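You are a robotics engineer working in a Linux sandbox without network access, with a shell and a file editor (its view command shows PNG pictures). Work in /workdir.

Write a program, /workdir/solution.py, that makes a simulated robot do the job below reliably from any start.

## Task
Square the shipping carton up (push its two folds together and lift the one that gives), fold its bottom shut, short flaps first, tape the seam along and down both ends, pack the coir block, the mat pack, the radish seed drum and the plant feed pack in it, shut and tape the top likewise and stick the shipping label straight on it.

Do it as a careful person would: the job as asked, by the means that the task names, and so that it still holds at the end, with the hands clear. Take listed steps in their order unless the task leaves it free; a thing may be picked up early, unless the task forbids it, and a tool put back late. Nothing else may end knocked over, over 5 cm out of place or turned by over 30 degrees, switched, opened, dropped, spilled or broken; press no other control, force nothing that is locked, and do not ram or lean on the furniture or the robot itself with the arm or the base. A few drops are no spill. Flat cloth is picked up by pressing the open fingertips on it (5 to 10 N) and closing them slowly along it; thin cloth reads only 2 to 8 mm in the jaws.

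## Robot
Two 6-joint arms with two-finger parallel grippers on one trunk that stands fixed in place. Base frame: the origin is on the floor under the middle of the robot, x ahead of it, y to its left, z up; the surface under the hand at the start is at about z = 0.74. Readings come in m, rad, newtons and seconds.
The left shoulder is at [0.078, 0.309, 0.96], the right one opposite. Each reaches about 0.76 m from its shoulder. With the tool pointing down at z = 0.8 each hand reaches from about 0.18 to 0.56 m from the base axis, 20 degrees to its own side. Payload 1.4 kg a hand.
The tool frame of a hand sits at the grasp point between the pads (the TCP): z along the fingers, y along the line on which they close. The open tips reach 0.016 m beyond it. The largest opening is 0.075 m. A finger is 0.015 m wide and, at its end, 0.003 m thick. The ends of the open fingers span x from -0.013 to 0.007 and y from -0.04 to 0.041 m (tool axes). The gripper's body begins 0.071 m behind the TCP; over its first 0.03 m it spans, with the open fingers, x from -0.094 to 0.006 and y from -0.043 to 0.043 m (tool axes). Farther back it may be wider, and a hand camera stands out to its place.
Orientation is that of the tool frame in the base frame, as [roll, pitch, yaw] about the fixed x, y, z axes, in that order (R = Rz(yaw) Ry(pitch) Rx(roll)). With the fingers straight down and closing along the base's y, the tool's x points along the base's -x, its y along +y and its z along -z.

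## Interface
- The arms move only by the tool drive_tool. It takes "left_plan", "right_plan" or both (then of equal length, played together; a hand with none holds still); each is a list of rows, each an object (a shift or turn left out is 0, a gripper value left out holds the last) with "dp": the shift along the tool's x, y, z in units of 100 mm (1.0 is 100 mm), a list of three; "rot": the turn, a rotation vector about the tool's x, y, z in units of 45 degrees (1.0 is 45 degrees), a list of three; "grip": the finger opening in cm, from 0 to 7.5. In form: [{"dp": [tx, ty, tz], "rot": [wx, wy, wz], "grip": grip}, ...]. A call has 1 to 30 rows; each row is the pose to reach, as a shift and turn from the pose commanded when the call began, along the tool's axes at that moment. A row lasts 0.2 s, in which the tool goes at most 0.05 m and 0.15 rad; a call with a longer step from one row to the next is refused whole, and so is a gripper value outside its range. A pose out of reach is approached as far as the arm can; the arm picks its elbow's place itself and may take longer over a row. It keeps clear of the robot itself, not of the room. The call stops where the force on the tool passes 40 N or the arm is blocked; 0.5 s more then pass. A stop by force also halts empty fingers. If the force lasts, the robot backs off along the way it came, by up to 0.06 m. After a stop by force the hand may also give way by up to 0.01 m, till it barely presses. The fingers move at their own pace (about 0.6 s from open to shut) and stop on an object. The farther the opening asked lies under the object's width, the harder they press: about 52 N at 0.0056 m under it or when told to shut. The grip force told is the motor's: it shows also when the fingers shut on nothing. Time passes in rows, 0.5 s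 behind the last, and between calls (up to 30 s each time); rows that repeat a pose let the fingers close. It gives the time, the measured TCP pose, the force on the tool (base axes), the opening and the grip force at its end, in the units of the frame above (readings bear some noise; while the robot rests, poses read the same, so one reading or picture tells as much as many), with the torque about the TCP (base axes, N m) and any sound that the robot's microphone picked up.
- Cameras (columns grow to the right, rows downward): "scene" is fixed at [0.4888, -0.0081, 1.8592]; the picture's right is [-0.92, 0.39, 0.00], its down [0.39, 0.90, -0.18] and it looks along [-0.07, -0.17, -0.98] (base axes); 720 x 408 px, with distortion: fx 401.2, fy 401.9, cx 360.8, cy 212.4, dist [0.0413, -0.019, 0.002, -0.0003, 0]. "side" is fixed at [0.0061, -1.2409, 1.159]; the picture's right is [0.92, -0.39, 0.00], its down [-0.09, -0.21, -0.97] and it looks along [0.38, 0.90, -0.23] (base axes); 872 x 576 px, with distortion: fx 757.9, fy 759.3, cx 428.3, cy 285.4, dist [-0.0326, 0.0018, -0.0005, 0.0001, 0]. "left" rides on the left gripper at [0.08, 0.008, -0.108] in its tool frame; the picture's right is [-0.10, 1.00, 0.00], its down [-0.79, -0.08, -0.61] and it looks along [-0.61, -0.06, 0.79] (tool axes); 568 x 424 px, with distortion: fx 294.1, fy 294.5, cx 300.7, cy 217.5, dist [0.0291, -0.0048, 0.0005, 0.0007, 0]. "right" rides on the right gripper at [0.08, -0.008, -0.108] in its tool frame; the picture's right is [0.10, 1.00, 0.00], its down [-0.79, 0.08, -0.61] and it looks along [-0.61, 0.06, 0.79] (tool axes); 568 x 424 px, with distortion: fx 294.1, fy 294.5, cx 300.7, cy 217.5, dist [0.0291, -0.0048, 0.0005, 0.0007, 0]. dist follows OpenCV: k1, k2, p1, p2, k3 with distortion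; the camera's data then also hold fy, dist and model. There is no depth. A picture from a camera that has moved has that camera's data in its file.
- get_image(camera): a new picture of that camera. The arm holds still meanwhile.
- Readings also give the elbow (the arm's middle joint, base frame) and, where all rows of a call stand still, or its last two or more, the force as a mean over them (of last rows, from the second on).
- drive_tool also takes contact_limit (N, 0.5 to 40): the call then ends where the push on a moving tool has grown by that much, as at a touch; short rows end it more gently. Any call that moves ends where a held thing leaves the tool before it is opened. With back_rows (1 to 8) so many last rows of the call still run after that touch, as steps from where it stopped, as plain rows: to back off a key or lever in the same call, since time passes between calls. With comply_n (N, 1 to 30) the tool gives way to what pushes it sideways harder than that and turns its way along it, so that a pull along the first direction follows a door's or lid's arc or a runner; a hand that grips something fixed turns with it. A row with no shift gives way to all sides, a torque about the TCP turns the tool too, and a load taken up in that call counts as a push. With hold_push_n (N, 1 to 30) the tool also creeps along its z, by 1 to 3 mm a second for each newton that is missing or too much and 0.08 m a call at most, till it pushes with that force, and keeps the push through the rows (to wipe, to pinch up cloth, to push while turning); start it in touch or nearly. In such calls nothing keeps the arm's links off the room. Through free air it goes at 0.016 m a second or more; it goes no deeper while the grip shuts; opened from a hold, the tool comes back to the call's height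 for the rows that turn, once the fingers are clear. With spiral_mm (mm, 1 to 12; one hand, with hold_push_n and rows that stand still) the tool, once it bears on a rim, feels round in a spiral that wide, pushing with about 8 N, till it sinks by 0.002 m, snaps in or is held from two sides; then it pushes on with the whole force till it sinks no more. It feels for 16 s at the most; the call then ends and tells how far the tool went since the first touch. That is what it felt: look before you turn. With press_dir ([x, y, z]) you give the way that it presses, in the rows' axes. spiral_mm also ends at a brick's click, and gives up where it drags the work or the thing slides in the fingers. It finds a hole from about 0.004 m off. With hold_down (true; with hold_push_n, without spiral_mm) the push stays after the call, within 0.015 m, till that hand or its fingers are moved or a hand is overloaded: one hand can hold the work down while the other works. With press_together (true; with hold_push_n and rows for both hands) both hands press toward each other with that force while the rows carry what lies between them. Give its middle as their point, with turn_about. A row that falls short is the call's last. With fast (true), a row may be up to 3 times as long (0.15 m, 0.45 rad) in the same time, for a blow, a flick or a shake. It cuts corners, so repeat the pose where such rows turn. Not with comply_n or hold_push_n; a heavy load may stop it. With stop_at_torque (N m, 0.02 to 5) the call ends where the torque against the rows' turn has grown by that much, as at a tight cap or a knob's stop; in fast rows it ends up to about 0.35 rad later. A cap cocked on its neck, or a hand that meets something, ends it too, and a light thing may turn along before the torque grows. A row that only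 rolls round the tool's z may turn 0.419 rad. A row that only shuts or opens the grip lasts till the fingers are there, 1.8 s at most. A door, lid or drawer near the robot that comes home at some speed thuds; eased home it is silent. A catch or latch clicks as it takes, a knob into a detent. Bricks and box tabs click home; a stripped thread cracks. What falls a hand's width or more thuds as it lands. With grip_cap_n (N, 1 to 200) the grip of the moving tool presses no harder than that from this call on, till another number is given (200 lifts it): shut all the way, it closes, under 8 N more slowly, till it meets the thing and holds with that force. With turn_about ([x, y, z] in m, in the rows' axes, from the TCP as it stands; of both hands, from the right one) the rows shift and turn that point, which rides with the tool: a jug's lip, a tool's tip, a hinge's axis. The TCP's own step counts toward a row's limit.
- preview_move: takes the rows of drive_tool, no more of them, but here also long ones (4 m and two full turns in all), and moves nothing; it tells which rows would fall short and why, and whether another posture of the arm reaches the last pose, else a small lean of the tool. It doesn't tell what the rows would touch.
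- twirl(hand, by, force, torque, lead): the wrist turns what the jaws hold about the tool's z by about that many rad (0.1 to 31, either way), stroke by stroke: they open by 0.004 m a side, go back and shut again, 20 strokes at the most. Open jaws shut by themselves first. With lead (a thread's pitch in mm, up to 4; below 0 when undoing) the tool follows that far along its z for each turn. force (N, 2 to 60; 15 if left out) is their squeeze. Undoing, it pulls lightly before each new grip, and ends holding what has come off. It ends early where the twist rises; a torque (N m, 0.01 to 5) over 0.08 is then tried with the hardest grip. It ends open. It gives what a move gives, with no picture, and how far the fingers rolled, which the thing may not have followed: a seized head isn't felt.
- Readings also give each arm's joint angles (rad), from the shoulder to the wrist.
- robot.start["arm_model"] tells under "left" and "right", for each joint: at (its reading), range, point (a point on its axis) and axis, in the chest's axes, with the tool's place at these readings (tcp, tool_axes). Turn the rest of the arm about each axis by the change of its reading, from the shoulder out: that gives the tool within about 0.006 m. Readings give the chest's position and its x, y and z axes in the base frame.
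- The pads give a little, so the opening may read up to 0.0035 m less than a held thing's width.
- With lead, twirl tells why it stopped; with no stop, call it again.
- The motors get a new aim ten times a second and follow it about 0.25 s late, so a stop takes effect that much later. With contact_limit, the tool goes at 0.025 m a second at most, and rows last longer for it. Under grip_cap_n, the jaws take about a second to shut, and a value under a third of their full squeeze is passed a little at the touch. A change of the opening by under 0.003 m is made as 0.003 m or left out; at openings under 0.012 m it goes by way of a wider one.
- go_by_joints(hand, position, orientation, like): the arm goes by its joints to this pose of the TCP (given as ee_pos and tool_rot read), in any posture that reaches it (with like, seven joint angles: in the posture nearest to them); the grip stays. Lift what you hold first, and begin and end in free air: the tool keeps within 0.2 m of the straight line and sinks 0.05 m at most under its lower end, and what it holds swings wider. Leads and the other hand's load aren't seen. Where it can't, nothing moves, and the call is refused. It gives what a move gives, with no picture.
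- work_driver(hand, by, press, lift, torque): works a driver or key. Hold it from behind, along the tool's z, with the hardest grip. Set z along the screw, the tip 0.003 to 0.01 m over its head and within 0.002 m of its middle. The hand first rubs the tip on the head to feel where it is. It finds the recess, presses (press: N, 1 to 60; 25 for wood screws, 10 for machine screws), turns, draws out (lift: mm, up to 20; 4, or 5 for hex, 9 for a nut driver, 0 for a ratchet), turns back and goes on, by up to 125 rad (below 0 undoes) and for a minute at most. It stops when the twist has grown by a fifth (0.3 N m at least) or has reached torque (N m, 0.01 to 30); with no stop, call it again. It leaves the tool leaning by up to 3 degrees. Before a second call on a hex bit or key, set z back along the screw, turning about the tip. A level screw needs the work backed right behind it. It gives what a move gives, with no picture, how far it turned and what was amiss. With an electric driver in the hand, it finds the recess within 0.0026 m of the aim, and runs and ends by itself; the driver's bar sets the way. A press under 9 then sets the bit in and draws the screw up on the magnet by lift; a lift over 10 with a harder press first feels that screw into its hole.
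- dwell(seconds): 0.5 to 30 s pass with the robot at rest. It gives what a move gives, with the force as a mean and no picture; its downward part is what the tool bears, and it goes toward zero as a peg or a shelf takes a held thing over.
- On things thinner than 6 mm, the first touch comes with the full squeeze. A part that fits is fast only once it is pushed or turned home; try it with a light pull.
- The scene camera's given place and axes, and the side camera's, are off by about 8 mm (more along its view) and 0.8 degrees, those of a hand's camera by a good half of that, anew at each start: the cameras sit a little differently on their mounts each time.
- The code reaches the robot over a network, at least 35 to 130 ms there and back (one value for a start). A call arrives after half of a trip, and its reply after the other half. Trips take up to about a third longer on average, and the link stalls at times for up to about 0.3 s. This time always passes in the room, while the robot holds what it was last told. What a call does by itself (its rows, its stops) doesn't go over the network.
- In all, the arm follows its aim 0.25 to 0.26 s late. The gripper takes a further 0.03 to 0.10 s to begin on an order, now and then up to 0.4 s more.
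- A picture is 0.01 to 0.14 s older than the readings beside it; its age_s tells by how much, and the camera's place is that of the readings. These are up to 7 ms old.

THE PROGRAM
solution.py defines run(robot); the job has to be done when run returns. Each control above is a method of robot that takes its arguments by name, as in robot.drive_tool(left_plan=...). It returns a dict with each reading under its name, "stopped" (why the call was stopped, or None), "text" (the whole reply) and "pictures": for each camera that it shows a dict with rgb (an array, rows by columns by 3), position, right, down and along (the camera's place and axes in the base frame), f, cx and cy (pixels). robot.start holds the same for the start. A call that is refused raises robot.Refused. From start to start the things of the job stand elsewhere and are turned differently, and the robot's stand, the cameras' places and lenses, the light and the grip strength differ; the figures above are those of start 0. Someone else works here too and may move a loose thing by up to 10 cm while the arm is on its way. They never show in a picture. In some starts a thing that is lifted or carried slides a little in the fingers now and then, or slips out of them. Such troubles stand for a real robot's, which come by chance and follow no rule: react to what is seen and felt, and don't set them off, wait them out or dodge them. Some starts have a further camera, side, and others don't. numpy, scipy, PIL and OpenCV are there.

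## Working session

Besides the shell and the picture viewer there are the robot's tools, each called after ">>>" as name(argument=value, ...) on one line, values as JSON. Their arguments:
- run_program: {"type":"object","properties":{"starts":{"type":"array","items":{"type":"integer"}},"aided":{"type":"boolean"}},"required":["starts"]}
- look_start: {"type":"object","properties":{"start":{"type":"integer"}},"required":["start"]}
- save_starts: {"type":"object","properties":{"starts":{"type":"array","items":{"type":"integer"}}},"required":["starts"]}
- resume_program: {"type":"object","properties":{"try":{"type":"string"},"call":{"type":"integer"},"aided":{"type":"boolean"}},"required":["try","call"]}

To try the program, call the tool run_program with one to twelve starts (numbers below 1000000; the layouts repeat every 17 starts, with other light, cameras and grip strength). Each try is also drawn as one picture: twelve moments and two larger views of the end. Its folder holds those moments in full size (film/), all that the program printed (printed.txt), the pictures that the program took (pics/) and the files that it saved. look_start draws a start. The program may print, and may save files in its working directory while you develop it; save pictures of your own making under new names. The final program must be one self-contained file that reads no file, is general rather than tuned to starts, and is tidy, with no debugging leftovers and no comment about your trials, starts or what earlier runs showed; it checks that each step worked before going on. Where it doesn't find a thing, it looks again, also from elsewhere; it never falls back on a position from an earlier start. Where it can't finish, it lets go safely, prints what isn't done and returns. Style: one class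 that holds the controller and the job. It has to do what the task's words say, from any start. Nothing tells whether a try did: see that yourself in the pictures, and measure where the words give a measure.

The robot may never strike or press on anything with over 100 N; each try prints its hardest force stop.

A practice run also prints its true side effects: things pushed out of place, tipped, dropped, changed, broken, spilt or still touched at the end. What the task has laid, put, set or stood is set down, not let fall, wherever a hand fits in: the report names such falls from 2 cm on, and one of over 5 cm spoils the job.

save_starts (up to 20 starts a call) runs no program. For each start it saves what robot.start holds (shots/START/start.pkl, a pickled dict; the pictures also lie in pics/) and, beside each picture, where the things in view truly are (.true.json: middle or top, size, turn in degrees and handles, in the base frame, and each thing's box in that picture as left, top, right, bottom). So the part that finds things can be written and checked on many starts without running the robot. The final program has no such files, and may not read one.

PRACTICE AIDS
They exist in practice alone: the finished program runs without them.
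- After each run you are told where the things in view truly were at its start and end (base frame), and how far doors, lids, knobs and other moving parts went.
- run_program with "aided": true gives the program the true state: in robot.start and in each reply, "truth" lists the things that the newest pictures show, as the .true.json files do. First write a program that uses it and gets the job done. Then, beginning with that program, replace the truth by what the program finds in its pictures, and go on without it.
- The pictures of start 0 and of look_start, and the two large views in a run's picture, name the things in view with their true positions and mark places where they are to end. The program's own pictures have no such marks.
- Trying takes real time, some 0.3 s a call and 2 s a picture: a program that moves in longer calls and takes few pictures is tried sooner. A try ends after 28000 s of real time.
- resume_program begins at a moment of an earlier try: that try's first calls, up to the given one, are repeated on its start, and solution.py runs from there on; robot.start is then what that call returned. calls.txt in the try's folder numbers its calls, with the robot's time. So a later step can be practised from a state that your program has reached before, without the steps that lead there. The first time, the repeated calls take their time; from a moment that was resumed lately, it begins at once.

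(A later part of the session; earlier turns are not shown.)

```bash
cd /workdir; cat > an5.py <<'E'
from base import *
exec(open('col.py').read())
import re,collections
P=pickle.load(open('runs/012_start5/prev.pkl','rb'))
G={'left':0.075,'right':0.0}
res=collections.defaultdict(list)
for L,t in P[:130]:
    h=list(L)[0]; m=re.search(r'\(row (\d+): the arm would meet the robot.s body; short by ([0-9.]+)',t)
    if not m: print('no',t[:80]); continue
    k=int(m.group(1))-1; sh=float(m.group(2))
    if k<9: print('early',k); continue
    p,R=L[h][k]; d=unit(L[h][k][0]-L[h][k-1][0]); p=p-d*sh
    q=ik(p,R,h)[0]; pr=parts(q,h,G[h]); dd={n:sdbox(S,*PLAT) for n,S in pr.items()}
    n=min(dd,key=lambda n:dd[n].min()); i=dd[n].argmin()
    res[n].append((round(dd[n].min()*1000),np.round(pr[n][i,:3],2).tolist()))
for n,v in res.items(): print(n,len(v),sorted(v)[::max(1,len(v)//14)])
for L,t in P[130:]:
    if 'every' not in t: print(t[:200])
E
python3 an5.py
```

```text
early 8
early 4
heel 9 [(-3, [0.17, 0.03, 0.87]), (-1, [0.18, 0.3, 0.87]), (3, [0.17, -0.04, 0.88]), (3, [0.17, 0.17, 0.88]), (5, [0.18, 0.02, 0.87]), (6, [0.18, -0.09, 0.86]), (7, [0.18, 0.14, 0.86]), (10, [0.19, -0.06, 0.85]), (42, [0.1, 0.02, 0.92])]
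body 18 [(-17, [0.17, -0.11, 0.87]), (-13, [0.15, 0.02, 0.87]), (-12, [0.17, -0.05, 0.85]), (-12, [0.17, 0.09, 0.85]), (-11, [0.17, -0.26, 0.86]), (-11, [0.17, 0.02, 0.85]), (-10, [0.17, -0.08, 0.85]), (-10, [0.17, 0.02, 0.86]), (-9, [0.17, -0.13, 0.85]), (-9, [0.17, 0.07, 0.85]), (-9, [0.18, -0.02, 0.83]), (-8, [0.18, -0.01, 0.84]), (-7, [0.18, -0.08, 0.85]), (-6, [0.15, 0.05, 0.88]), (-5, [0.17, -0.06, 0.88]), (2, [0.18, -0.07, 0.88]), (34, [0.16, -0.19, 0.92]), (53, [0.15, -0.22, 0.94])]
tip 67 [(-11, [0.15, -0.01, 0.86]), (-10, [0.16, -0.12, 0.86]), (-9, [0.17, -0.08, 0.86]), (-7, [0.16, -0.07, 0.87]), (-7, [0.17, 0.21, 0.85]), (-6, [0.16, -0.03, 0.87]), (-6, [0.17, -0.06, 0.84]), (-6, [0.17, 0.02, 0.86]), (-5, [0.17, -0.13, 0.86]), (-4, [0.17, -0.37, 0.86]), (-4, [0.17, -0.11, 0.87]), (-2, [0.17, 0.28, 0.86]), (0, [0.17, 0.26, 0.84]), (3, [0.18, 0.35, 0.84]), (8, [0.18, -0.02, 0.87]), (13, [0.18, 0.33, 0.88]), (45, [0.18, 0.12, 0.92])]
cam 26 [(-21, [0.17, -0.25, 0.84]), (-19, [0.17, -0.36, 0.86]), (-18, [0.02, -0.02, 0.87]), (-18, [0.13, 0.36, 0.87]), (-17, [0.17, -0.06, 0.86]), (-17, [0.17, 0.06, 0.86]), (-17, [0.17, 0.1, 0.85]), (-16, [0.11, -0.13, 0.87]), (-16, [0.16, 0.02, 0.87]), (-16, [0.17, -0.22, 0.86]), (-16, [0.17, 0.32, 0.83]), (-15, [0.17, -0.4, 0.84]), (-15, [0.17, 0.01, 0.86]), (-14, [0.13, -0.14, 0.87]), (-13, [0.12, -0.38, 0.87]), (-13, [0.12, 0.17, 0.87]), (-13, [0.15, 0.3, 0.87]), (-13, [0.17, -0.31, 0.85]), (-12, [0.13, -0.24, 0.87]), (-12, [0.17, 0.03, 0.86]), (-12, [0.17, 0.06, 0.83]), (-11, [0.17, 0.08, 0.84]), (-9, [0.12, -0.08, 0.88]), (-6, [0.18, -0.18, 0.82]), (8, [0.1, 0.25, 0.89]), (18, [0.19, -0.0, 0.81])]
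cyl 6 [(-16, [0.18, -0.07, 0.88]), (-15, [0.18, 0.07, 0.88]), (-11, [0.16, -0.01, 0.89]), (-9, [0.19, -0.08, 0.89]), (-9, [0.19, 0.15, 0.87]), (-7, [0.19, 0.07, 0.87])]
j4 1 [(-6, [0.17, -0.04, 0.9])]
j5 1 [(-11, [0.14, -0.02, 0.89])]
left hand would fall short: row 24 (row 24: the arm would meet the other arm; short by 0.003 m and 0.0 rad; another posture of the arm reaches the last pose)
left hand would fall short: row 17 (row 17: the arm would meet the other arm; short by 0.003 m and 0.0 rad; another posture of the arm reaches the last pose)
left hand would fall short: row 20 (row 20: the arm would meet the other arm; short by 0.003 m and 0.0 rad; another posture of the arm reaches the last pose)
right hand would fall short: row 25 (row 25: the arm would meet the other arm; short by 0.003 m and 0.0 rad; another posture of the arm reaches the last pose)
left hand would fall short: row 20 (row 20: the arm would meet the other arm; short by 0.003 m and 0.0 rad; another posture of the arm reaches the last pose)
right hand would fall short: row 20 (row 20: the arm would meet the other arm; short by 0.003 m and 0.0 rad; another posture of the arm reaches the last pose)
```

```bash
cd /workdir; ls runs/002_start0/pics runs/003_start0/pics runs/004_start0/pics | grep png | tr '\n' ' '; cat e3.py; cat mont.py
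```

```text
000_left.png 000_right.png 000_scene.png 000_side.png 004_right.png 006_right.png 009_right.png 011_right.png 013_right.png 016_right.png 018_right.png 020_right.png 022_right.png 023_side.png 024_scene.png 000_left.png 000_right.png 000_scene.png 000_side.png 000_left.png 000_right.png 000_scene.png 000_side.png 002_right.png 005_right.png 007_right.png 009_right.png 011_right.png 014_right.png 016_right.png 017_side.png 019_scene.png 021_left.png 023_left.png 026_left.png 028_left.png 031_left.png def run(robot):
    t0=time.time()
    c=Ctl(robot)
    Q={h:ik(*c.cmd[h],h)[0] for h in SG}
    def go(q1,fr):
        c.play({h:[(*fk(Q[h]+(q1[h]-Q[h])*a,h),None) for a in fr] for h in SG})
        for h in SG:
            log('   ',h[0],'dq',np.round((q1[h]-Q[h])/D,1),'err',np.round((c.q(h)-q1[h])/D,2)); Q[h]=q1[h].copy()
    def ease(q1):
        m=max(max(np.abs(q1[h]-Q[h]).sum() for h in SG),0.1); n=int(m/0.1*1.3)+3
        t=np.arange(1,n+1)/n; return np.sin(t*np.pi/2)
    try:
        q0=ik(A(0.38,0.25,0.86),Ry(-20*D)@DOWN,'left')[0]
        B=lambda q:{h:q for h in SG}
        go(B(q0),ease(B(q0)))
        c.dwell(1.0)
        for h in SG: log('   dwell err',np.round((c.q(h)-q0)/D,2))
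        st=A(0.25,0.5,-0.5,1.2,0.7,0.7)*D; q=q0
        for s in [1]*8+[-1]*9+[1]*7:
            q=q+s*st; go(B(q),[0.5,1])
        rng=np.random.default_rng(2); k=0
        while k<22:
            q=Q['left']+rng.choice([-1,1],6)*rng.uniform(0.1,0.4,6)
            p,R=fk(q,'left')
            if not(0.25<p[0]<0.6 and 0.15<p[1]<0.5 and 0.88<p[2]<1.1) or ik(p,R,'left')[1]<0.2 or R[2,2]>0: continue
            go(B(q),ease(B(q))); k+=1
    finally:
        c.save(); log('real',time.time()-t0)
#!/usr/bin/env python3
# mont.py out cols scale file[:x0,y0,x1,y1] ...
import sys,cv2,numpy as np,os
out,cols,w=sys.argv[1],int(sys.argv[2]),int(sys.argv[3])
ims=[]
for a in sys.argv[4:]:
    f,*c=a.split(':'); im=cv2.imread(f)
    if c:
        x0,y0,x1,y1=map(int,c[0].split(',')); im=im[y0:y1,x0:x1]
    k=w/im.shape[1]; im=cv2.resize(im,(w,int(im.shape[0]*k)),interpolation=cv2.INTER_CUBIC if k>1 else cv2.INTER_AREA)
    cv2.putText(im,os.path.basename(f)[:-4],(4,16),0,0.5,(0,255,255),1,cv2.LINE_AA); ims.append(im)
rows=[]
for i in range(0,len(ims),cols):
    r=ims[i:i+cols]; h=max(x.shape[0] for x in r)
    r=[np.pad(x,((0,h-x.shape[0]),(0,0),(0,0))) for x in r]+[np.zeros((h,w,3),np.uint8)]*(cols-len(r))
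    rows.append(np.hstack(r))
cv2.imwrite(out,np.vstack(rows))
```

```bash
cd /workdir; ./mont.py v/a.png 3 568 runs/002_start0/pics/0{04,06,09,11,13,16,18,20,22}_right.png
```

```text
(no output)
```

View /workdir/v/a.png

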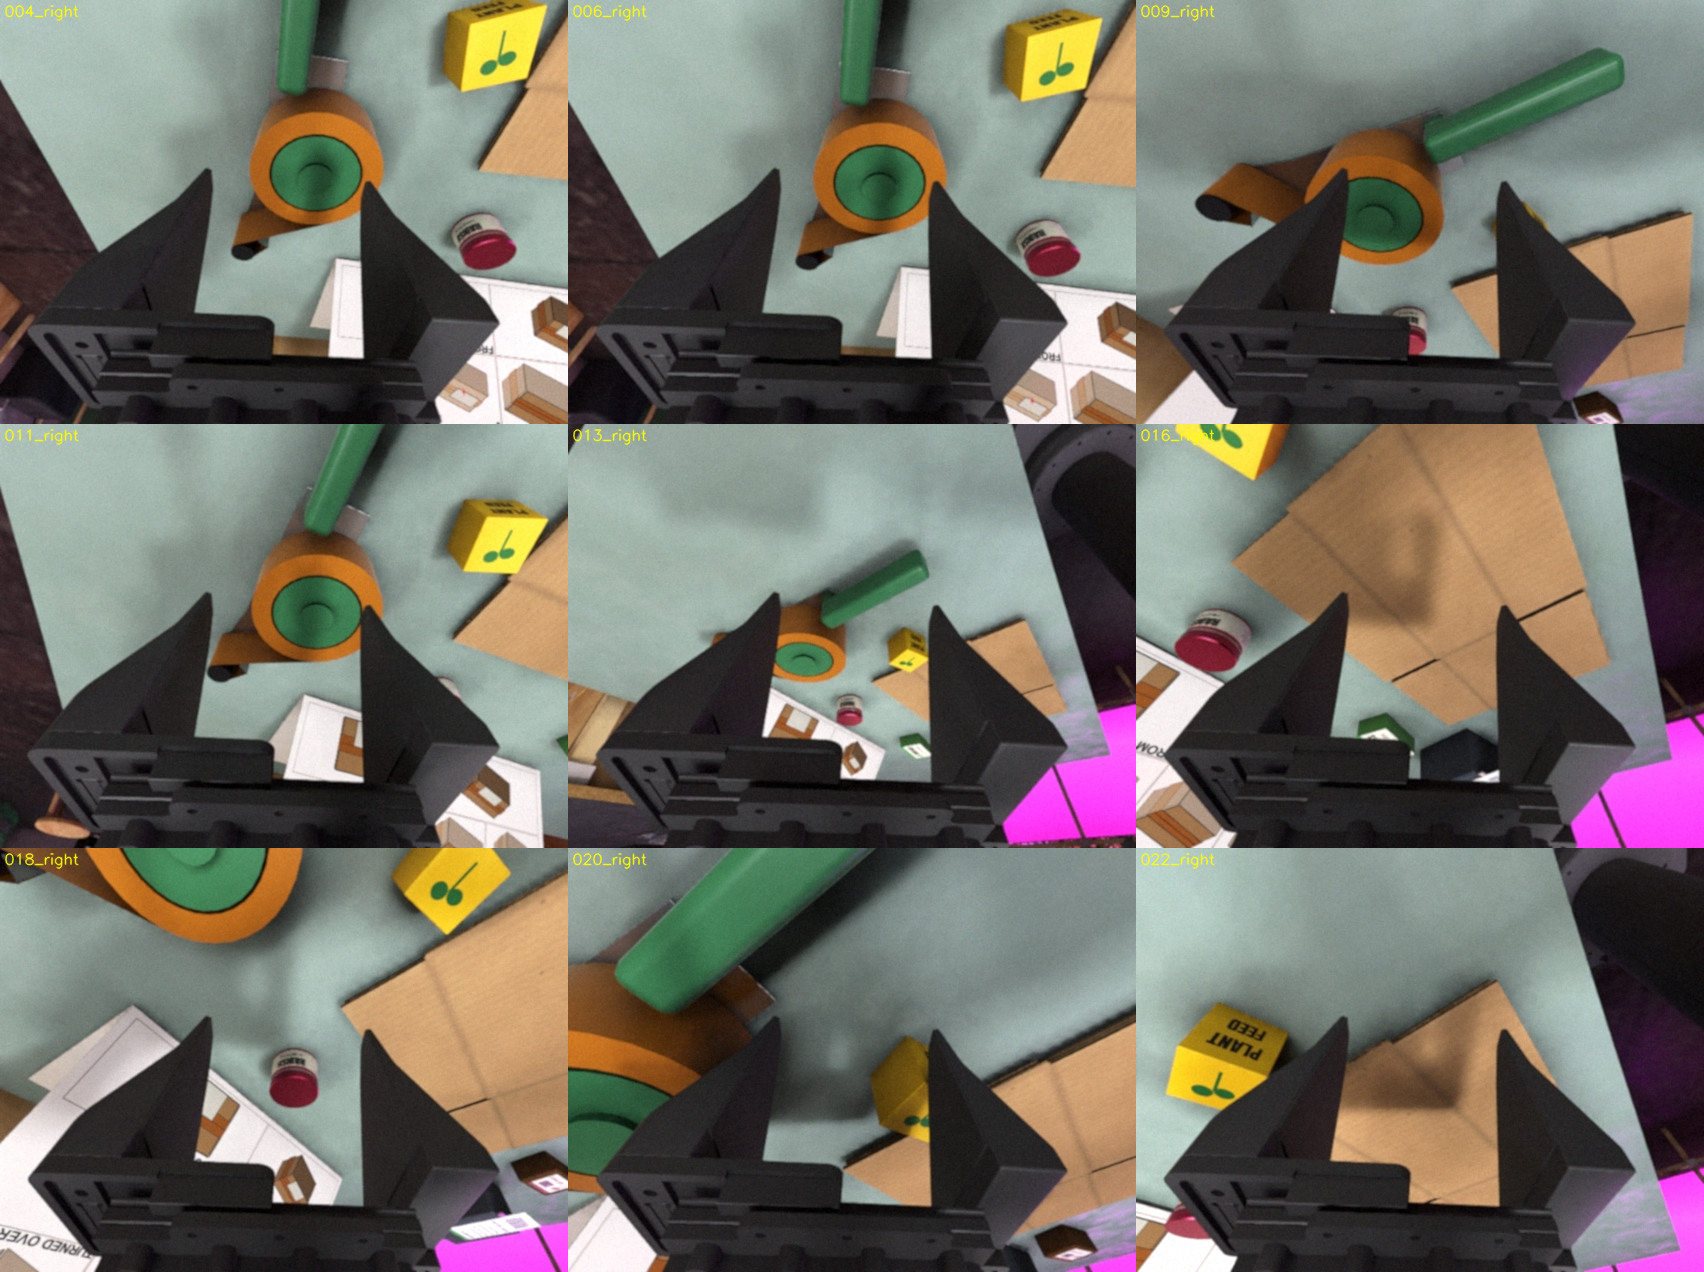

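```bash
cd /workdir; ./mont.py v/a.png 3 500 runs/004_start0/pics/0{21,23,26,28,31}_left.png runs/004_start0/pics/016_right.png; cat e2.py
```

```text
CAMP={'left':A(0.08,0.008,-0.108),'right':A(0.08,-0.008,-0.108)}
CAMA={'left':unit([-0.61,-0.06,0.79]),'right':unit([-0.61,0.06,0.79])}
def view(h,t,R,d):
    return t-R@(CAMA[h]*d+CAMP[h]+A(0.02,0,0.015)),R
def run(robot):
    t0=time.time()
    c=Ctl(robot)
    try:
        for t in (A(0.83,-0.03,0.92),A(0.83,-0.23,0.92),A(0.77,-0.13,0.83)):
            c.jmove(right=view('right',t,Rz(0.1)@Ry(-30*D)@DOWN,0.39)); c.pic('right')
        c.jmove(right=([0.445,-0.498,0.84],DOWN,0.06))
        c.pic('right')
        c.move(right=([0.445,-0.498,0.768],DOWN)); c.pic('right')
        c.grip('right',0); c.pic('right'); log(c.T['green tape gun'])
        c.rel('right',0.08*Z); log(c.T['green tape gun']); c.pic('right','side'); log(c.T['green tape gun'])
        R=Rz(80*D)@DOWN; p=A(0.30,-0.16,0.84)
        c.jmove(right=(p,R)); c.pic('scene'); log(c.T['green tape gun'])
        t=p+Rz(80*D)@[0.21,-0.03,0]
        for R,d in ((Rz(-60*D)@Ry(-10*D)@DOWN,0.19),(Rz(-60*D)@Ry(-50*D)@DOWN,0.18),(Rz(-90*D)@Ry(-40*D)@DOWN,0.18),(Rz(-20*D)@Ry(-30*D)@DOWN,0.18),(Rz(-130*D)@Ry(-10*D)@DOWN,0.19)):
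            try: c.jmove(left=view('left',t,R,d)); c.pic('left')
            except Exception as e: log(e)
        c.jmove(left=([0.3,0.4,0.92],DOWN))
        rng=np.random.default_rng(1)
        k=0
        while k<45:
            q=A(0,0.5,1.4,0,1.57,0)+rng.uniform(-1,1,6)*[0.8,0.9,1,1.4,1.0,1.8]
            p,R=fk(q,'right'); tip=p-0.22*R[:,0]
            q0=ik(*c.cmd['right'],'right')[0]
            ok=True
            for a in np.linspace(0.1,1,10):
                p1,R1=fk(q0+(q-q0)*a,'right'); tip=p1-0.22*R1[:,0]
                if not all(0.27<w[0]<0.62 and 0.86<w[2]<1.3 and -0.7<w[1]<0.1 for w in (p1,tip)): ok=False
            if not ok or R[2,2]>0.3: continue
            c.jmove(right=(p,R)); k+=1; log(c.T['green tape gun'])
    finally:
        c.save(); log('real',time.time()-t0)
```

View /workdir/v/a.png

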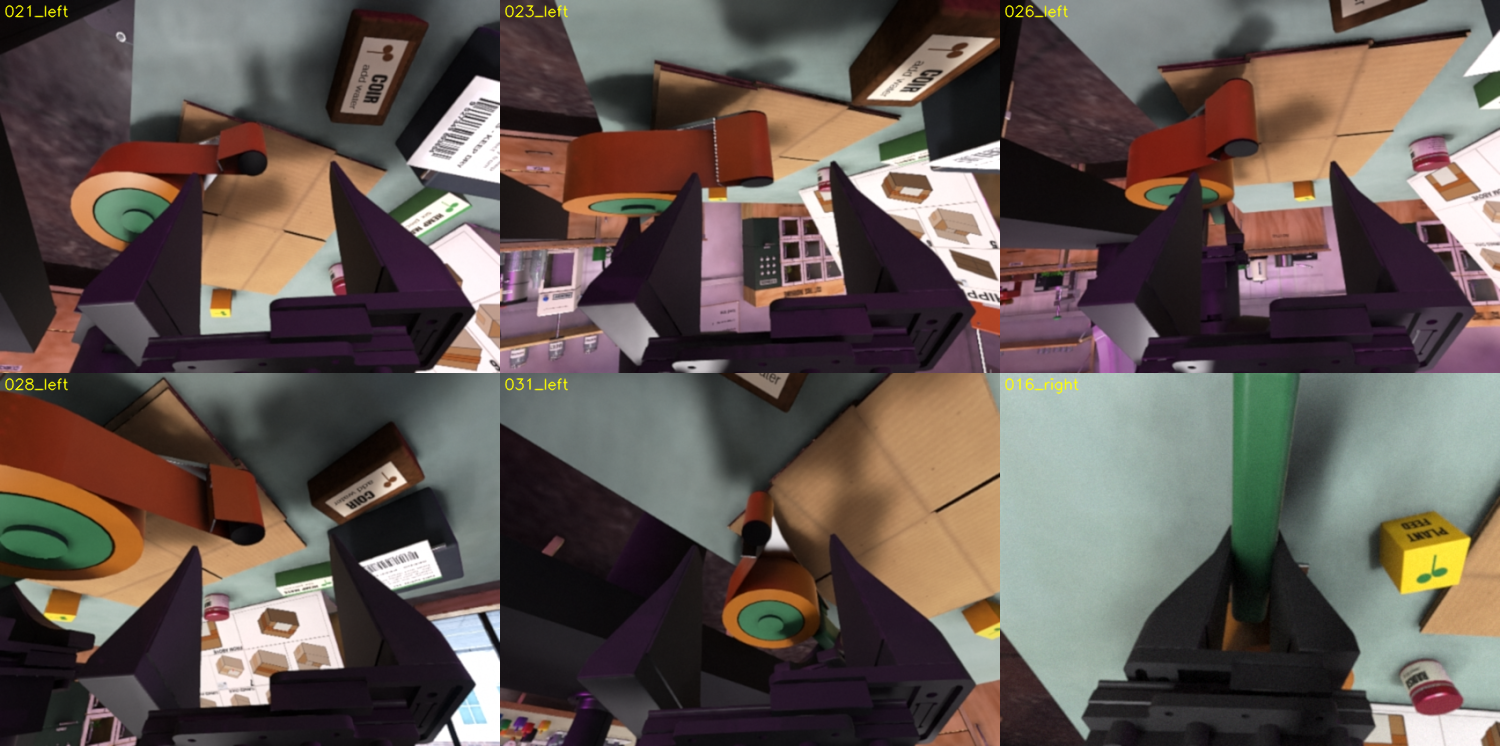

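```bash
cd /workdir; cat > /tmp/a.py <<'E'
import sys; sys.path.insert(0,'/workdir')
from viz import *
ims=[]
for f in ('002_start0/pics/009_right','002_start0/pics/011_right'):
    c=loadpic(f'runs/{f}.png')
    ims.append(planeview(c,A(0.514,-0.481,0.769+0.025),X,-Y,(-0.18,0.18),(-0.08,0.1),res=0.0004))
cv2.imwrite('v/a.png',np.vstack(ims))
E
python3 /tmp/a.py; grep -h "tape gun" -A12 shots/0/pics/000_scene.true.json | tr -d ' \n' | head -c 300
```

```text
{"time_s":0.0,"things":[{"name":"shippingcarton","centre":[0.417,-0.068,0.741],"size":[0.21,0.101,0.004],"yaw":-89.0,"tilt":0,"foot_top_z":[0.74,0.743]},{"name":"coirblock","centre":[0.435,0.126,0.756],"size":[0.085,0.052,0.032],"yaw":-72.0,"tilt":0,"foot_top_z":[0.74,0.772],"box":[387,303,423,342]}
```

View /workdir/v/a.png

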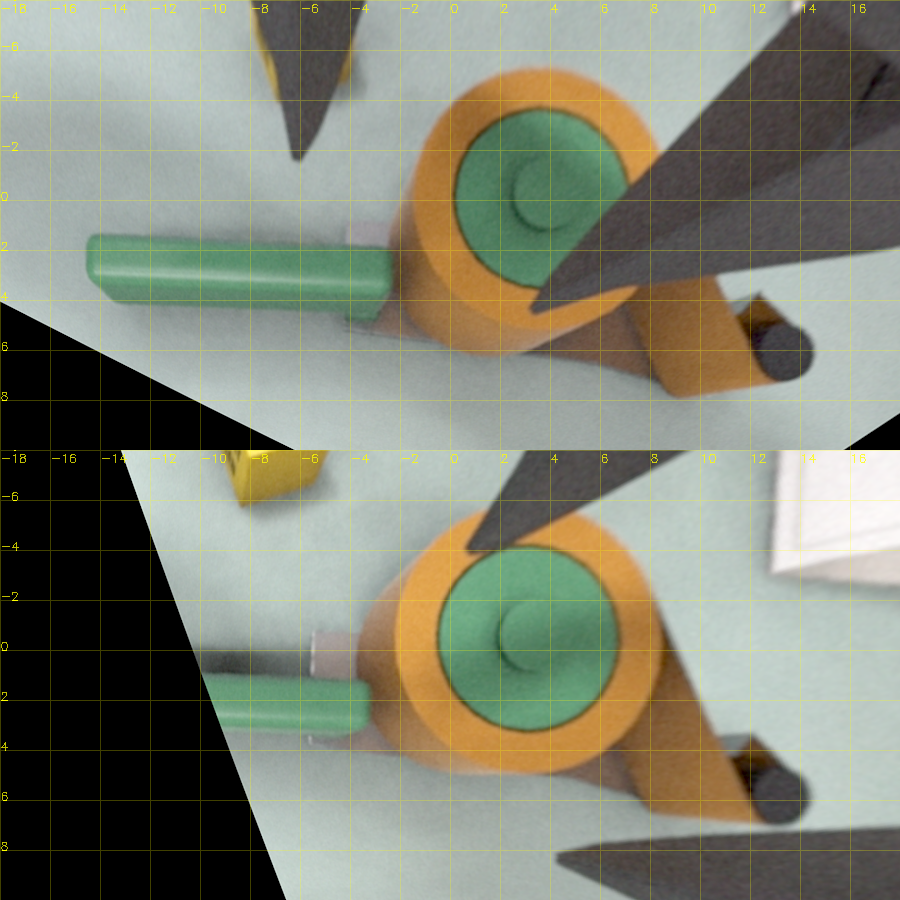

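```bash
cd /workdir
cat > /tmp/a.py <<'E'
import sys; sys.path.insert(0,'/workdir')
from viz import *
ims=[]
for n in range(17):
    c=loadpic(f'shots/{n}/pics/000_scene.png')
    res=0.004; ys=np.arange(0.75,-0.85,-res); xs=np.arange(1.0,0.0,-res)
    P=np.stack(np.broadcast_arrays(xs[:,None],ys[None,:],0.745),-1)
    m=proj(c,P).reshape(len(xs),len(ys),2).astype(np.float32)
    im=cv2.remap(c['rgb'][:,:,::-1].copy(),m[...,0],m[...,1],cv2.INTER_LINEAR)
    px=lambda x,y:(int((0.75-y)/res),int((1.0-x)/res))
    cv2.rectangle(im,px(0.525,0.075),px(0.315,-0.075),(255,255,0),1); cv2.putText(im,str(n),(5,20),0,0.7,(0,255,255),2)
    ims.append(im)
ims+=[ims[0]*0]*3
cv2.imwrite('v/a.png',np.vstack([np.hstack(ims[i:i+4]) for i in range(0,20,4)]))
E
python3 /tmp/a.py
```

```text
(no output)
```

View /workdir/v/a.png

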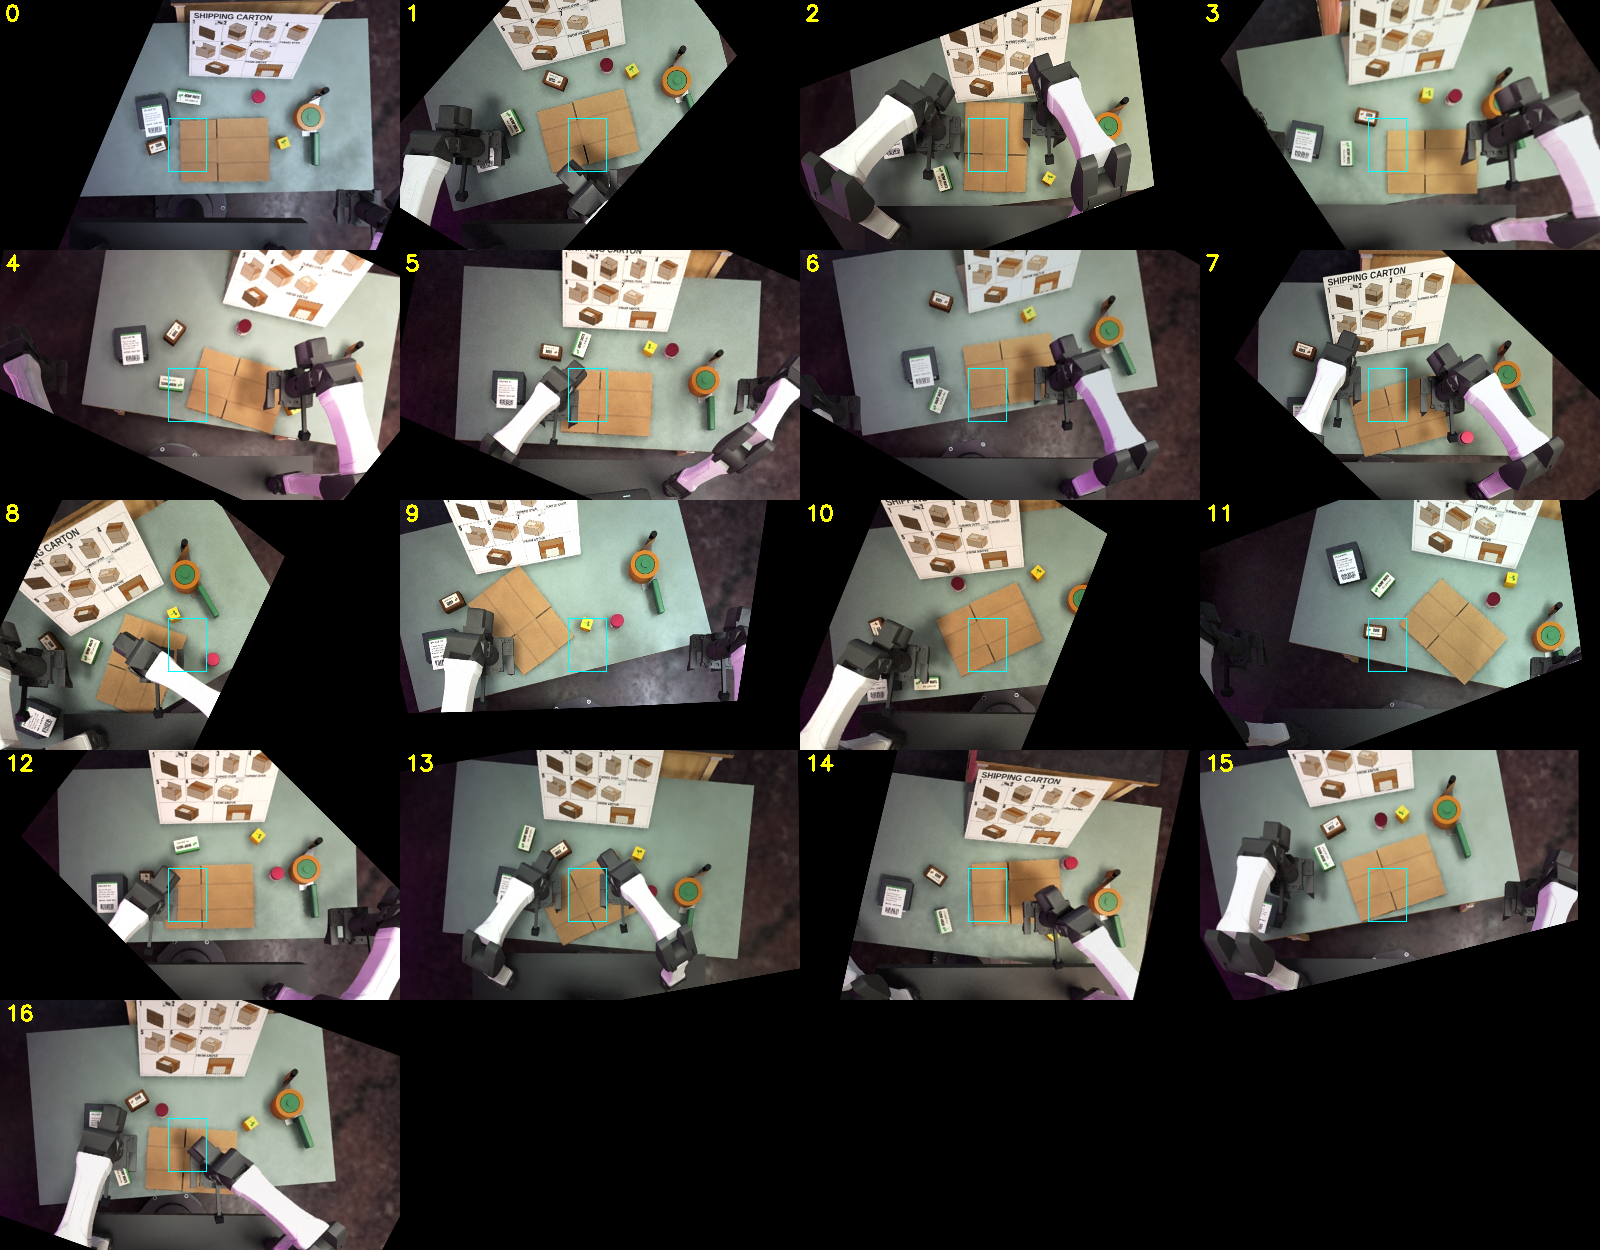

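```bash
cd /workdir; cat > /tmp/a.py <<'E'
import sys; sys.path.insert(0,'/workdir')
from base import *
exec(open('col.py').read())
def gunpose(r,e,psi,gam,gx=0.03):
    x=-np.cos(psi*D)*Z+np.sin(psi*D)*e; y=np.cos(psi*D)*e+np.sin(psi*D)*Z; G=np.column_stack([x,y,np.cross(x,y)])
    return r-G@[0.228-gx,-0.034,0],G@Ry(-gam*D)@DOWN
for gam in (0,15,30,45):
  for phi in (-40,-20,0,20,40,60):
    o=[]
    for x0,y0 in ((0.42,0),(0.47,0),(0.47,0.1),(0.42,-0.13),(0.47,-0.13)):
        e=Rz(phi*D)@X; m=9; cl=9
        for H in (0.178,0.104):
            for s,z,psi in ((0.117,-0.06,-8),(0.117,0.012,-8),(0,0.012,15),(-0.117,0.012,50),(-0.117,-0.075,50),(-0.13,-0.075,10)):
                q,mm=ik(*gunpose(A(x0,y0,0.744+H+z)+s*e,e,psi,gam),'right'); m=min(m,mm)
                cl=min(cl,sdbox(np.vstack(list(parts(q,'right',0.02).values())),*PLAT).min())
        o.append('%5.2f/%4.0f'%(m,cl*1000))
    print(gam,phi,*o)
E
python3 /tmp/a.py
```

```text
0 -40 -0.94/  -7 -0.94/  -7 -0.94/  -7 -0.94/  -7 -0.94/  -7
0 -20 -0.94/  -7 -0.94/  -7 -0.94/  -7 -1.28/  -7 -0.94/  -7
0 0 -0.94/  -7 -0.94/  -1 -0.94/   6 -1.09/  -7 -0.94/  -3
0 20 -1.59/  30 -2.05/  47 -1.03/  46 -1.56/  30 -1.79/  47
0 40 -2.08/  47 -2.53/  47 -2.98/  44 -1.65/  47 -2.13/  47
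0 60 -2.40/  47 -2.83/  45 -3.36/  38 -1.83/  46 -2.29/  44
15 -40 -0.98/  -2 -0.97/  24 -1.06/  24 -0.87/  -2 -0.83/  24
15 -20 -0.80/  -9 -0.76/  23 -0.89/  23 -1.18/  -9 -0.55/  23
15 0 -0.50/   0 -0.72/  34 -0.78/  34 -0.65/   0 -1.10/  34
15 20 -1.43/  31 -1.93/  55 -1.94/  55 -1.42/  31 -1.90/  54
15 40 -2.19/  54 -2.64/  53 -3.00/  54 -1.83/  53 -2.29/  53
15 60 -2.57/  53 -2.99/  53 -3.50/  53 -2.02/  53 -2.47/  53
30 -40 -1.03/   0 -0.96/  27 -1.03/  27 -0.86/   0 -0.79/  27
30 -20 -0.74/   0 -0.67/  20 -0.78/  20 -0.42/   0 -0.46/  20
30 0 -0.76/   1 -1.21/  34 -1.31/  34 -0.88/   1 -1.32/  34
30 20 -1.62/  32 -2.08/  58 -2.28/  58 -1.51/  32 -1.98/  58
30 40 -2.26/  57 -2.70/  57 -3.06/  57 -1.92/  57 -2.38/  57
30 60 -2.64/  56 -3.06/  56 -3.55/  56 -2.12/  56 -2.56/  56
45 -40 -1.06/  20 -1.01/  25 -1.05/  25 -1.01/  20 -0.79/  25
45 -20 -0.72/  20 -0.77/  21 -0.90/  21 -0.58/  20 -0.86/  21
45 0 -1.14/  20 -1.58/  32 -1.76/  32 -1.12/  18 -1.55/  32
45 20 -1.83/  35 -2.27/  60 -2.54/  60 -1.64/  35 -2.09/  60
45 40 -2.36/  60 -2.78/  59 -3.17/  59 -1.99/  60 -2.43/  60
45 60 -2.68/  59 -3.08/  59 -3.58/  58 -2.15/  60 -2.57/  59
```

```bash
cd /workdir; cat > /tmp/a.py <<'E'
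import sys; sys.path.insert(0,'/workdir')
from base import *
exec(open('col.py').read())
def gunpose(r,e,psi,gam,gx=0.035):
    x=-np.cos(psi*D)*Z+np.sin(psi*D)*e; y=np.cos(psi*D)*e+np.sin(psi*D)*Z; G=np.column_stack([x,y,np.cross(x,y)])
    return r-G@[0.228-gx,-0.034,0],G@Ry(-gam*D)@DOWN@Rz(np.pi)
for h in SG:
 for gam in (0,15,30,45):
  for phi in (-120,-105,-90,-75,-60):
    o=[]
    for x0,y0 in ((0.40,0),(0.47,0),(0.45,0.1),(0.40,-0.13),(0.47,-0.13)):
        e=Rz(phi*D)@X; m=9; cl=9
        for H in (0.178,0.104):
            for s,z,psi in ((0.117,-0.06,-8),(0.117,0.012,-8),(0,0.012,15),(-0.117,0.012,50),(-0.117,-0.075,50),(-0.13,-0.075,10)):
                q,mm=ik(*gunpose(A(x0,y0,0.744+H+z)+s*e,e,psi,gam),h); m=min(m,mm)
                cl=min(cl,sdbox(np.vstack(list(parts(q,h,0.02).values())),*PLAT).min())
        o.append('%5.2f/%4.0f'%(m,cl*1000))
    print(h,gam,phi,*o)
E
python3 /tmp/a.py
```

```text
left 0 -120  0.13/  27  0.31/  80  0.31/  76  0.17/  27  0.29/  74
left 0 -105 -0.09/  51  0.10/  80  0.10/  84 -0.12/  51 -0.30/  60
left 0 -90 -0.37/  46 -0.11/  65 -0.14/  55 -0.67/  46 -0.88/  54
left 0 -75 -0.72/  45 -0.31/  46 -0.46/  46 -1.16/  45 -1.40/  47
left 0 -60 -1.79/ -27 -0.79/  46 -1.07/  46 -2.92/ -27 -3.21/ -17
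left 15 -120  0.63/  36  0.72/  82  0.50/  69 -0.06/  36 -0.20/  70
left 15 -105  0.42/  49  0.25/  81  0.57/  86 -0.67/  45 -0.80/  60
left 15 -90 -0.19/  66 -0.35/  66  0.36/  84 -1.34/  49 -1.45/  59
left 15 -75 -0.92/  19 -1.02/  61 -0.13/  69 -2.16/  19 -2.20/  59
left 15 -60 -1.73/  -7 -1.84/  55 -0.86/  35 -2.93/  -7 -3.07/  55
left 30 -120  0.35/  72  0.19/  80  0.33/  80 -0.66/  68 -0.79/  64
left 30 -105 -0.20/  75 -0.36/  74  0.41/  86 -1.26/  53 -1.39/  63
left 30 -90 -0.78/  64 -0.95/  64 -0.13/  75 -1.88/  41 -2.01/  62
left 30 -75 -1.36/  23 -1.55/  63 -0.70/  59 -2.48/  23 -2.64/  61
left 30 -60 -1.89/  19 -2.14/  42 -1.28/  28 -2.98/  19 -3.21/  42
left 45 -120 -0.25/  77 -0.43/  71 -0.49/  66 -1.24/  66 -1.40/  65
left 45 -105 -0.74/  72 -0.94/  67 -0.19/  78 -1.77/  65 -1.94/  64
left 45 -90 -1.23/  66 -1.45/  65 -0.67/  72 -2.27/  58 -2.47/  63
left 45 -75 -1.68/  47 -1.94/  64 -1.15/  67 -2.72/  47 -2.95/  62
left 45 -60 -2.06/  46 -2.38/  53 -1.58/  47 -3.08/  46 -3.36/  53
right 0 -120 -2.56/  18 -1.53/  48 -3.66/  48 -0.11/  18 -0.51/  48
right 0 -105 -0.73/  46 -1.01/  47 -1.81/  47 -0.05/  46  0.07/  62
right 0 -90 -0.17/  50 -0.39/  46 -1.23/  46  0.06/  49  0.31/  72
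right 0 -75  0.29/  46  0.31/  51 -0.56/  46  0.26/  46  0.38/  49
right 0 -60  0.37/  19  0.46/  46  0.18/  46  0.13/  19  0.17/  46
right 15 -120 -2.90/  31 -3.17/  54 -3.98/  52 -1.74/  31 -1.92/  55
right 15 -105 -2.24/  45 -2.20/  55 -3.27/  53 -0.83/  45 -0.82/  55
right 15 -90 -1.14/  46 -1.13/  54 -2.10/  54  0.16/  69  0.05/  71
right 15 -75 -0.22/  27 -0.30/  59 -1.19/  52  0.32/  27  0.45/  79
right 15 -60  0.42/   6  0.51/  62 -0.37/  43  0.46/   6  0.63/  62
right 30 -120 -3.22/  41 -3.56/  54 -4.29/  35 -2.16/  56 -2.52/  56
right 30 -105 -2.75/  23 -2.97/  55 -3.81/  23 -1.58/  57 -1.80/  57
right 30 -90 -2.07/  13 -2.14/  57 -3.08/  17 -0.84/  57 -0.90/  58
right 30 -75 -1.20/  19 -1.17/  57 -2.12/  18  0.02/  35  0.03/  74
right 30 -60 -0.26/  31 -0.22/  54 -1.13/  25  0.38/  31  0.50/  54
right 45 -120 -3.49/  42 -3.86/  55 -4.55/  33 -2.48/  56 -2.90/  56
right 45 -105 -3.10/  24 -3.39/  48 -4.16/  17 -2.01/  57 -2.33/  57
right 45 -90 -2.57/  23 -2.76/  38 -3.60/  12 -1.41/  50 -1.62/  58
right 45 -75 -1.88/  31 -1.96/  39 -2.86/  17 -0.71/  56 -0.79/  60
right 45 -60 -1.06/  47 -1.04/  52 -1.96/  29 -0.10/  58 -0.07/  66
```

```bash
cd /workdir; sed -i 's/^for h in SG:/for h in ["right"]:/; s/for gam in (0,15,30,45)/for gam in (-10,0,10)/; s/(-120,-105,-90,-75,-60)/(-45,-35,-25,-15,0)/' /tmp/a.py; python3 /tmp/a.py
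cat > e8.py <<'E'
GX=0.035; GT=DOWN@Rz(np.pi)
def gunpose(r,e,psi):
    x=-np.cos(psi*D)*Z+np.sin(psi*D)*e; y=np.cos(psi*D)*e+np.sin(psi*D)*Z; G=np.column_stack([x,y,np.cross(x,y)])
    return r-G@[0.228-GX,-0.034,0],G@GT
def takegun(c):
    h='right'; a=c.a[h]
    def hp(gx):
        g=c.T['green tape gun']; G=Rz(g['yaw']*D); return np.array(g['handles'][0])+G@[gx,0,0],G
    p,G=hp(0.015)
    c.go(right=(p+0.08*Z,G@DOWN,0.06),joint=True); c.go(right=(p,G@DOWN),v=0.08); c.grip(h,0)
    a.load=(3.5,A(-0.095,0.02,0)); c.rel(h,0.03*Z)
    o=p+G@[0.08,0,0]; T=Rz(55*D)
    c.go(right=(o+T@(p-o)+0.03*Z,T@G@DOWN)); c.rel(h,-0.03*Z,v=0.04); a.load=(0,0*X); c.grip(h,0); c.grip(h,0.06); c.rel(h,0.08*Z); c.pic('scene')
    p,G=hp(GX)
    c.go(right=(p+0.08*Z,G@GT),joint=True); c.go(right=(p,G@GT),v=0.08); c.grip(h,0); c.pic('right'); log(c.T['green tape gun'])
    a.load=(3.5,A(0.075,-0.02,0)); a.at=GT.T@[0.228-GX,-0.034,0]; c.rel(h,0.1*Z); log(c.T['green tape gun'])
def job(c):
    RL=Rz(-100*D)@Ry(-35*D)@DOWN
    c.go(left=(A(0.43,0.05,0.82),RL,0.06),joint=True)
    takegun(c)
    e=Rz(-40*D)@X; r=A(0.49,-0.19,0.756+0.012)
    c.go(right=gunpose(r+0.1*Z,e,10),joint=True); c.pic('scene','side','right'); log(c.T['green tape gun'])
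    c.go(left=(A(0.43,0.05,0.765),RL,None,-6*Z),v=0.05); c.pic('left')
    c.go(right=gunpose(r+0.03*Z,e,10),v=0.05); c.pic('left'); log(c.T['green tape gun'])
    c.go(right=(*gunpose(r,e,10),0,-6*Z),v=0.03); c.pic('left'); log(c.T['green tape gun']); log(c.last['text'])
    for s in (0.04,0.08,0.14):
        c.go(right=(*gunpose(r-s*e,e,10),0,-6*Z),v=0.03); c.pic('left'); log(c.T['green tape gun'])
    c.pic('side','scene'); log(list(c.T))
E
./mk 5 e8.py
```

```text
right -10 -45 -0.05/   9  0.02/  19  0.21/  18 -0.46/   9 -0.36/  19
right -10 -35 -0.18/   8 -0.12/  19  0.14/  18 -0.74/   8 -0.58/  19
right -10 -25 -0.35/   8 -0.28/  19 -0.00/  13 -1.34/   8 -0.88/  18
right -10 -15 -0.56/  10 -0.45/  18 -0.14/  12 -2.62/ -53 -1.24/  14
right -10 0 -1.00/  10 -0.72/  12 -0.35/  17 -1.98/ -35 -1.74/ -29
right 0 -45  0.25/   5  0.28/  46  0.54/  31 -0.10/   5 -0.05/  46
right 0 -35  0.10/   2  0.13/  32  0.38/  21 -0.28/   2 -0.22/  32
right 0 -25 -0.05/   5 -0.01/  26  0.23/  19 -0.65/   5 -0.44/  26
right 0 -15 -0.21/  10 -0.15/  25  0.08/  19 -0.89/ -52 -0.78/  25
right 0 0 -0.54/  19 -0.40/  32 -0.49/  21 -1.44/ -53 -0.67/  32
right 10 -45  0.58/  -3  0.57/  48  0.65/  35  0.25/  -3  0.29/  48
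right 10 -35  0.42/  -3  0.41/  35  0.53/  29  0.15/  -3  0.16/  35
right 10 -25  0.28/  -2  0.15/  30  0.15/  29 -0.08/  -2 -0.02/  30
right 10 -15  0.16/   5 -0.25/  30 -0.25/  29 -0.27/   5 -0.41/  30
right 10 0 -0.28/  27 -0.91/  34 -0.86/  29 -0.77/ -53 -1.39/  34
  File "/workdir/solution.py", line 172, in at
    if m<0: raise Exception(f'unreachable {h} {b[0]} {q}')
            ^^^^^^^^^^^^^^^^^^^^^^^^^^^^^^^^^^^^^^^^^^^^^^
Exception: unreachable right [ 0.38897868 -0.47977852  0.853     ] [-0.51264792  0.6648912   1.4465814   1.03012005  1.57079633 -1.5074856 ]
```

```bash
cd /workdir; sed -i 's/^GX=0.035; GT=DOWN@Rz(np.pi)/GX=0.035; GT=Ry(-10*D)@DOWN@Rz(np.pi)/; s/^    p,G=hp(GX)/    p,G=hp(GX) if type(c.r).__name__!="Fake" else (o+T@(p-o),T@G)/' e8.py; ./mk 5 e8.py
```

```text
dry ok 22 50.6
```

>>> run_program(starts=[5], aided=true)

```text
start 5: the program ran to its end; ended at 55 s after 35 calls; force stops 0; side effects: order left is still touched; order gun is still touched; picture: runs/013_start5/film.png
truly, at the start (base frame, m): shipping carton middle [0.406, 0.003, 0.746], turned -92.0 degrees; coir block middle [0.597, 0.152, 0.76], turned 82.0 degrees; shipping carton inside top [0.361, 0.005, 0.822], turned -92.0 degrees; mat pack middle [0.628, 0.032, 0.758], turned -19.0 degrees; radish seed drum middle [0.606, -0.323, 0.766], turned 131.0 degrees; plant feed pack middle [0.614, -0.239, 0.765], turned -28.0 degrees; shipping label middle [0.417, 0.313, 0.819], turned -92.0 degrees; green tape gun middle [0.447, -0.461, 0.773], turned 2.0 degrees; shipping carton left bottom flap middle [0.322, 0.037, 0.752], turned to 0.0 degrees (shut 90.0, open 0.0); shipping carton front bottom flap middle [0.317, 0.007, 0.746], turned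 to 0.0 degrees (shut 90.0, open 0.0); shipping carton left wall middle [0.407, 0.033, 0.752], turned to 2.0 degrees (shut 90.0, open 0.0); label feeder middle [0.443, 0.312, 0.781], turned -92.0 degrees; shipping carton left top flap middle [0.492, 0.03, 0.752], turned to 0.0 degrees (shut 90.0, open 0.0); shipping carton back bottom flap middle [0.311, -0.143, 0.755], turned to 0.0 degrees (shut 90.0, open 0.0); shipping carton front top flap middle [0.494, 0.0, 0.746], turned to 0.0 degrees (shut 90.0, open 0.0); shipping carton back wall middle [0.4, -0.147, 0.755], turned to 178.0 degrees (shut 90.0, open 0.0)
truly, at the end (base frame, m): shipping carton middle [0.406, 0.003, 0.746], turned -92.0 degrees; coir block middle [0.597, 0.152, 0.76], turned 82.0 degrees; shipping carton inside top [0.362, 0.005, 0.822], turned -92.0 degrees; mat pack middle [0.628, 0.032, 0.758], turned -19.0 degrees; radish seed drum middle [0.606, -0.323, 0.766], turned 131.0 degrees; plant feed pack middle [0.614, -0.239, 0.765], turned -28.0 degrees; shipping label middle [0.417, 0.313, 0.819], turned -92.0 degrees; shipping carton left wall middle [0.407, 0.033, 0.752], turned to 2.0 degrees (shut 90.0, open 0.0); shipping carton left top flap middle [0.492, 0.03, 0.752], turned to 0.0 degrees (shut 90.0, open 0.0); green tape gun middle [0.405, -0.112, 0.918], turned -2.0 degrees; shipping carton front top flap middle [0.495, -0.001, 0.746], turned to 0.0 degrees (shut 90.0, open 0.0); shipping carton left bottom flap middle [0.322, 0.036, 0.752], turned to 0.0 degrees (shut 90.0, open 0.0); shipping carton front bottom flap middle [0.317, 0.006, 0.746], turned to -0.0 degrees (shut 90.0, open 0.0); shipping carton back wall middle [0.4, -0.147, 0.755], turned to 178.0 degrees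 (shut 90.0, open 0.0); shipping carton back top flap middle [0.489, -0.15, 0.755], turned to 0.5 degrees (shut 90.0, open 0.0); shipping carton back bottom flap middle [0.311, -0.143, 0.755], turned to 0.0 degrees (shut 90.0, open 0.0)
truly, parts that move: shipping carton left bottom flap turns from 90 (shut) to 0 (open) degrees: 0 at the start, 0 to 0 on the way, 0 at the end; shipping carton front bottom flap turns from 90 (shut) to 0 (open) degrees: 0 at the start, 0 to 0 on the way, -0 at the end; shipping carton left wall turns from 90 (shut) to 0 (open) degrees: 2 at the start, 2 to 2 on the way, 2 at the end; shipping carton left top flap turns from 90 (shut) to 0 (open) degrees: 0 at the start, 0 to 0 on the way, 0 at the end; shipping carton back bottom flap turns from 90 (shut) to 0 (open) degrees: 0 at the start, 0 to 0 on the way, 0 at the end; shipping carton front top flap turns from 90 (shut) to 0 (open) degrees: 0 at the start, 0 to 0 on the way, 0 at the end; shipping carton back wall turns from 90 (shut) to 0 (open) degrees: 178 at the start, 178 to 178 on the way, 178 at the end; shipping carton back top flap turns from 90 (shut) to 0 (open) degrees: 0 at the start, 0 to 0.6 on the way, 0.5 at the end
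```

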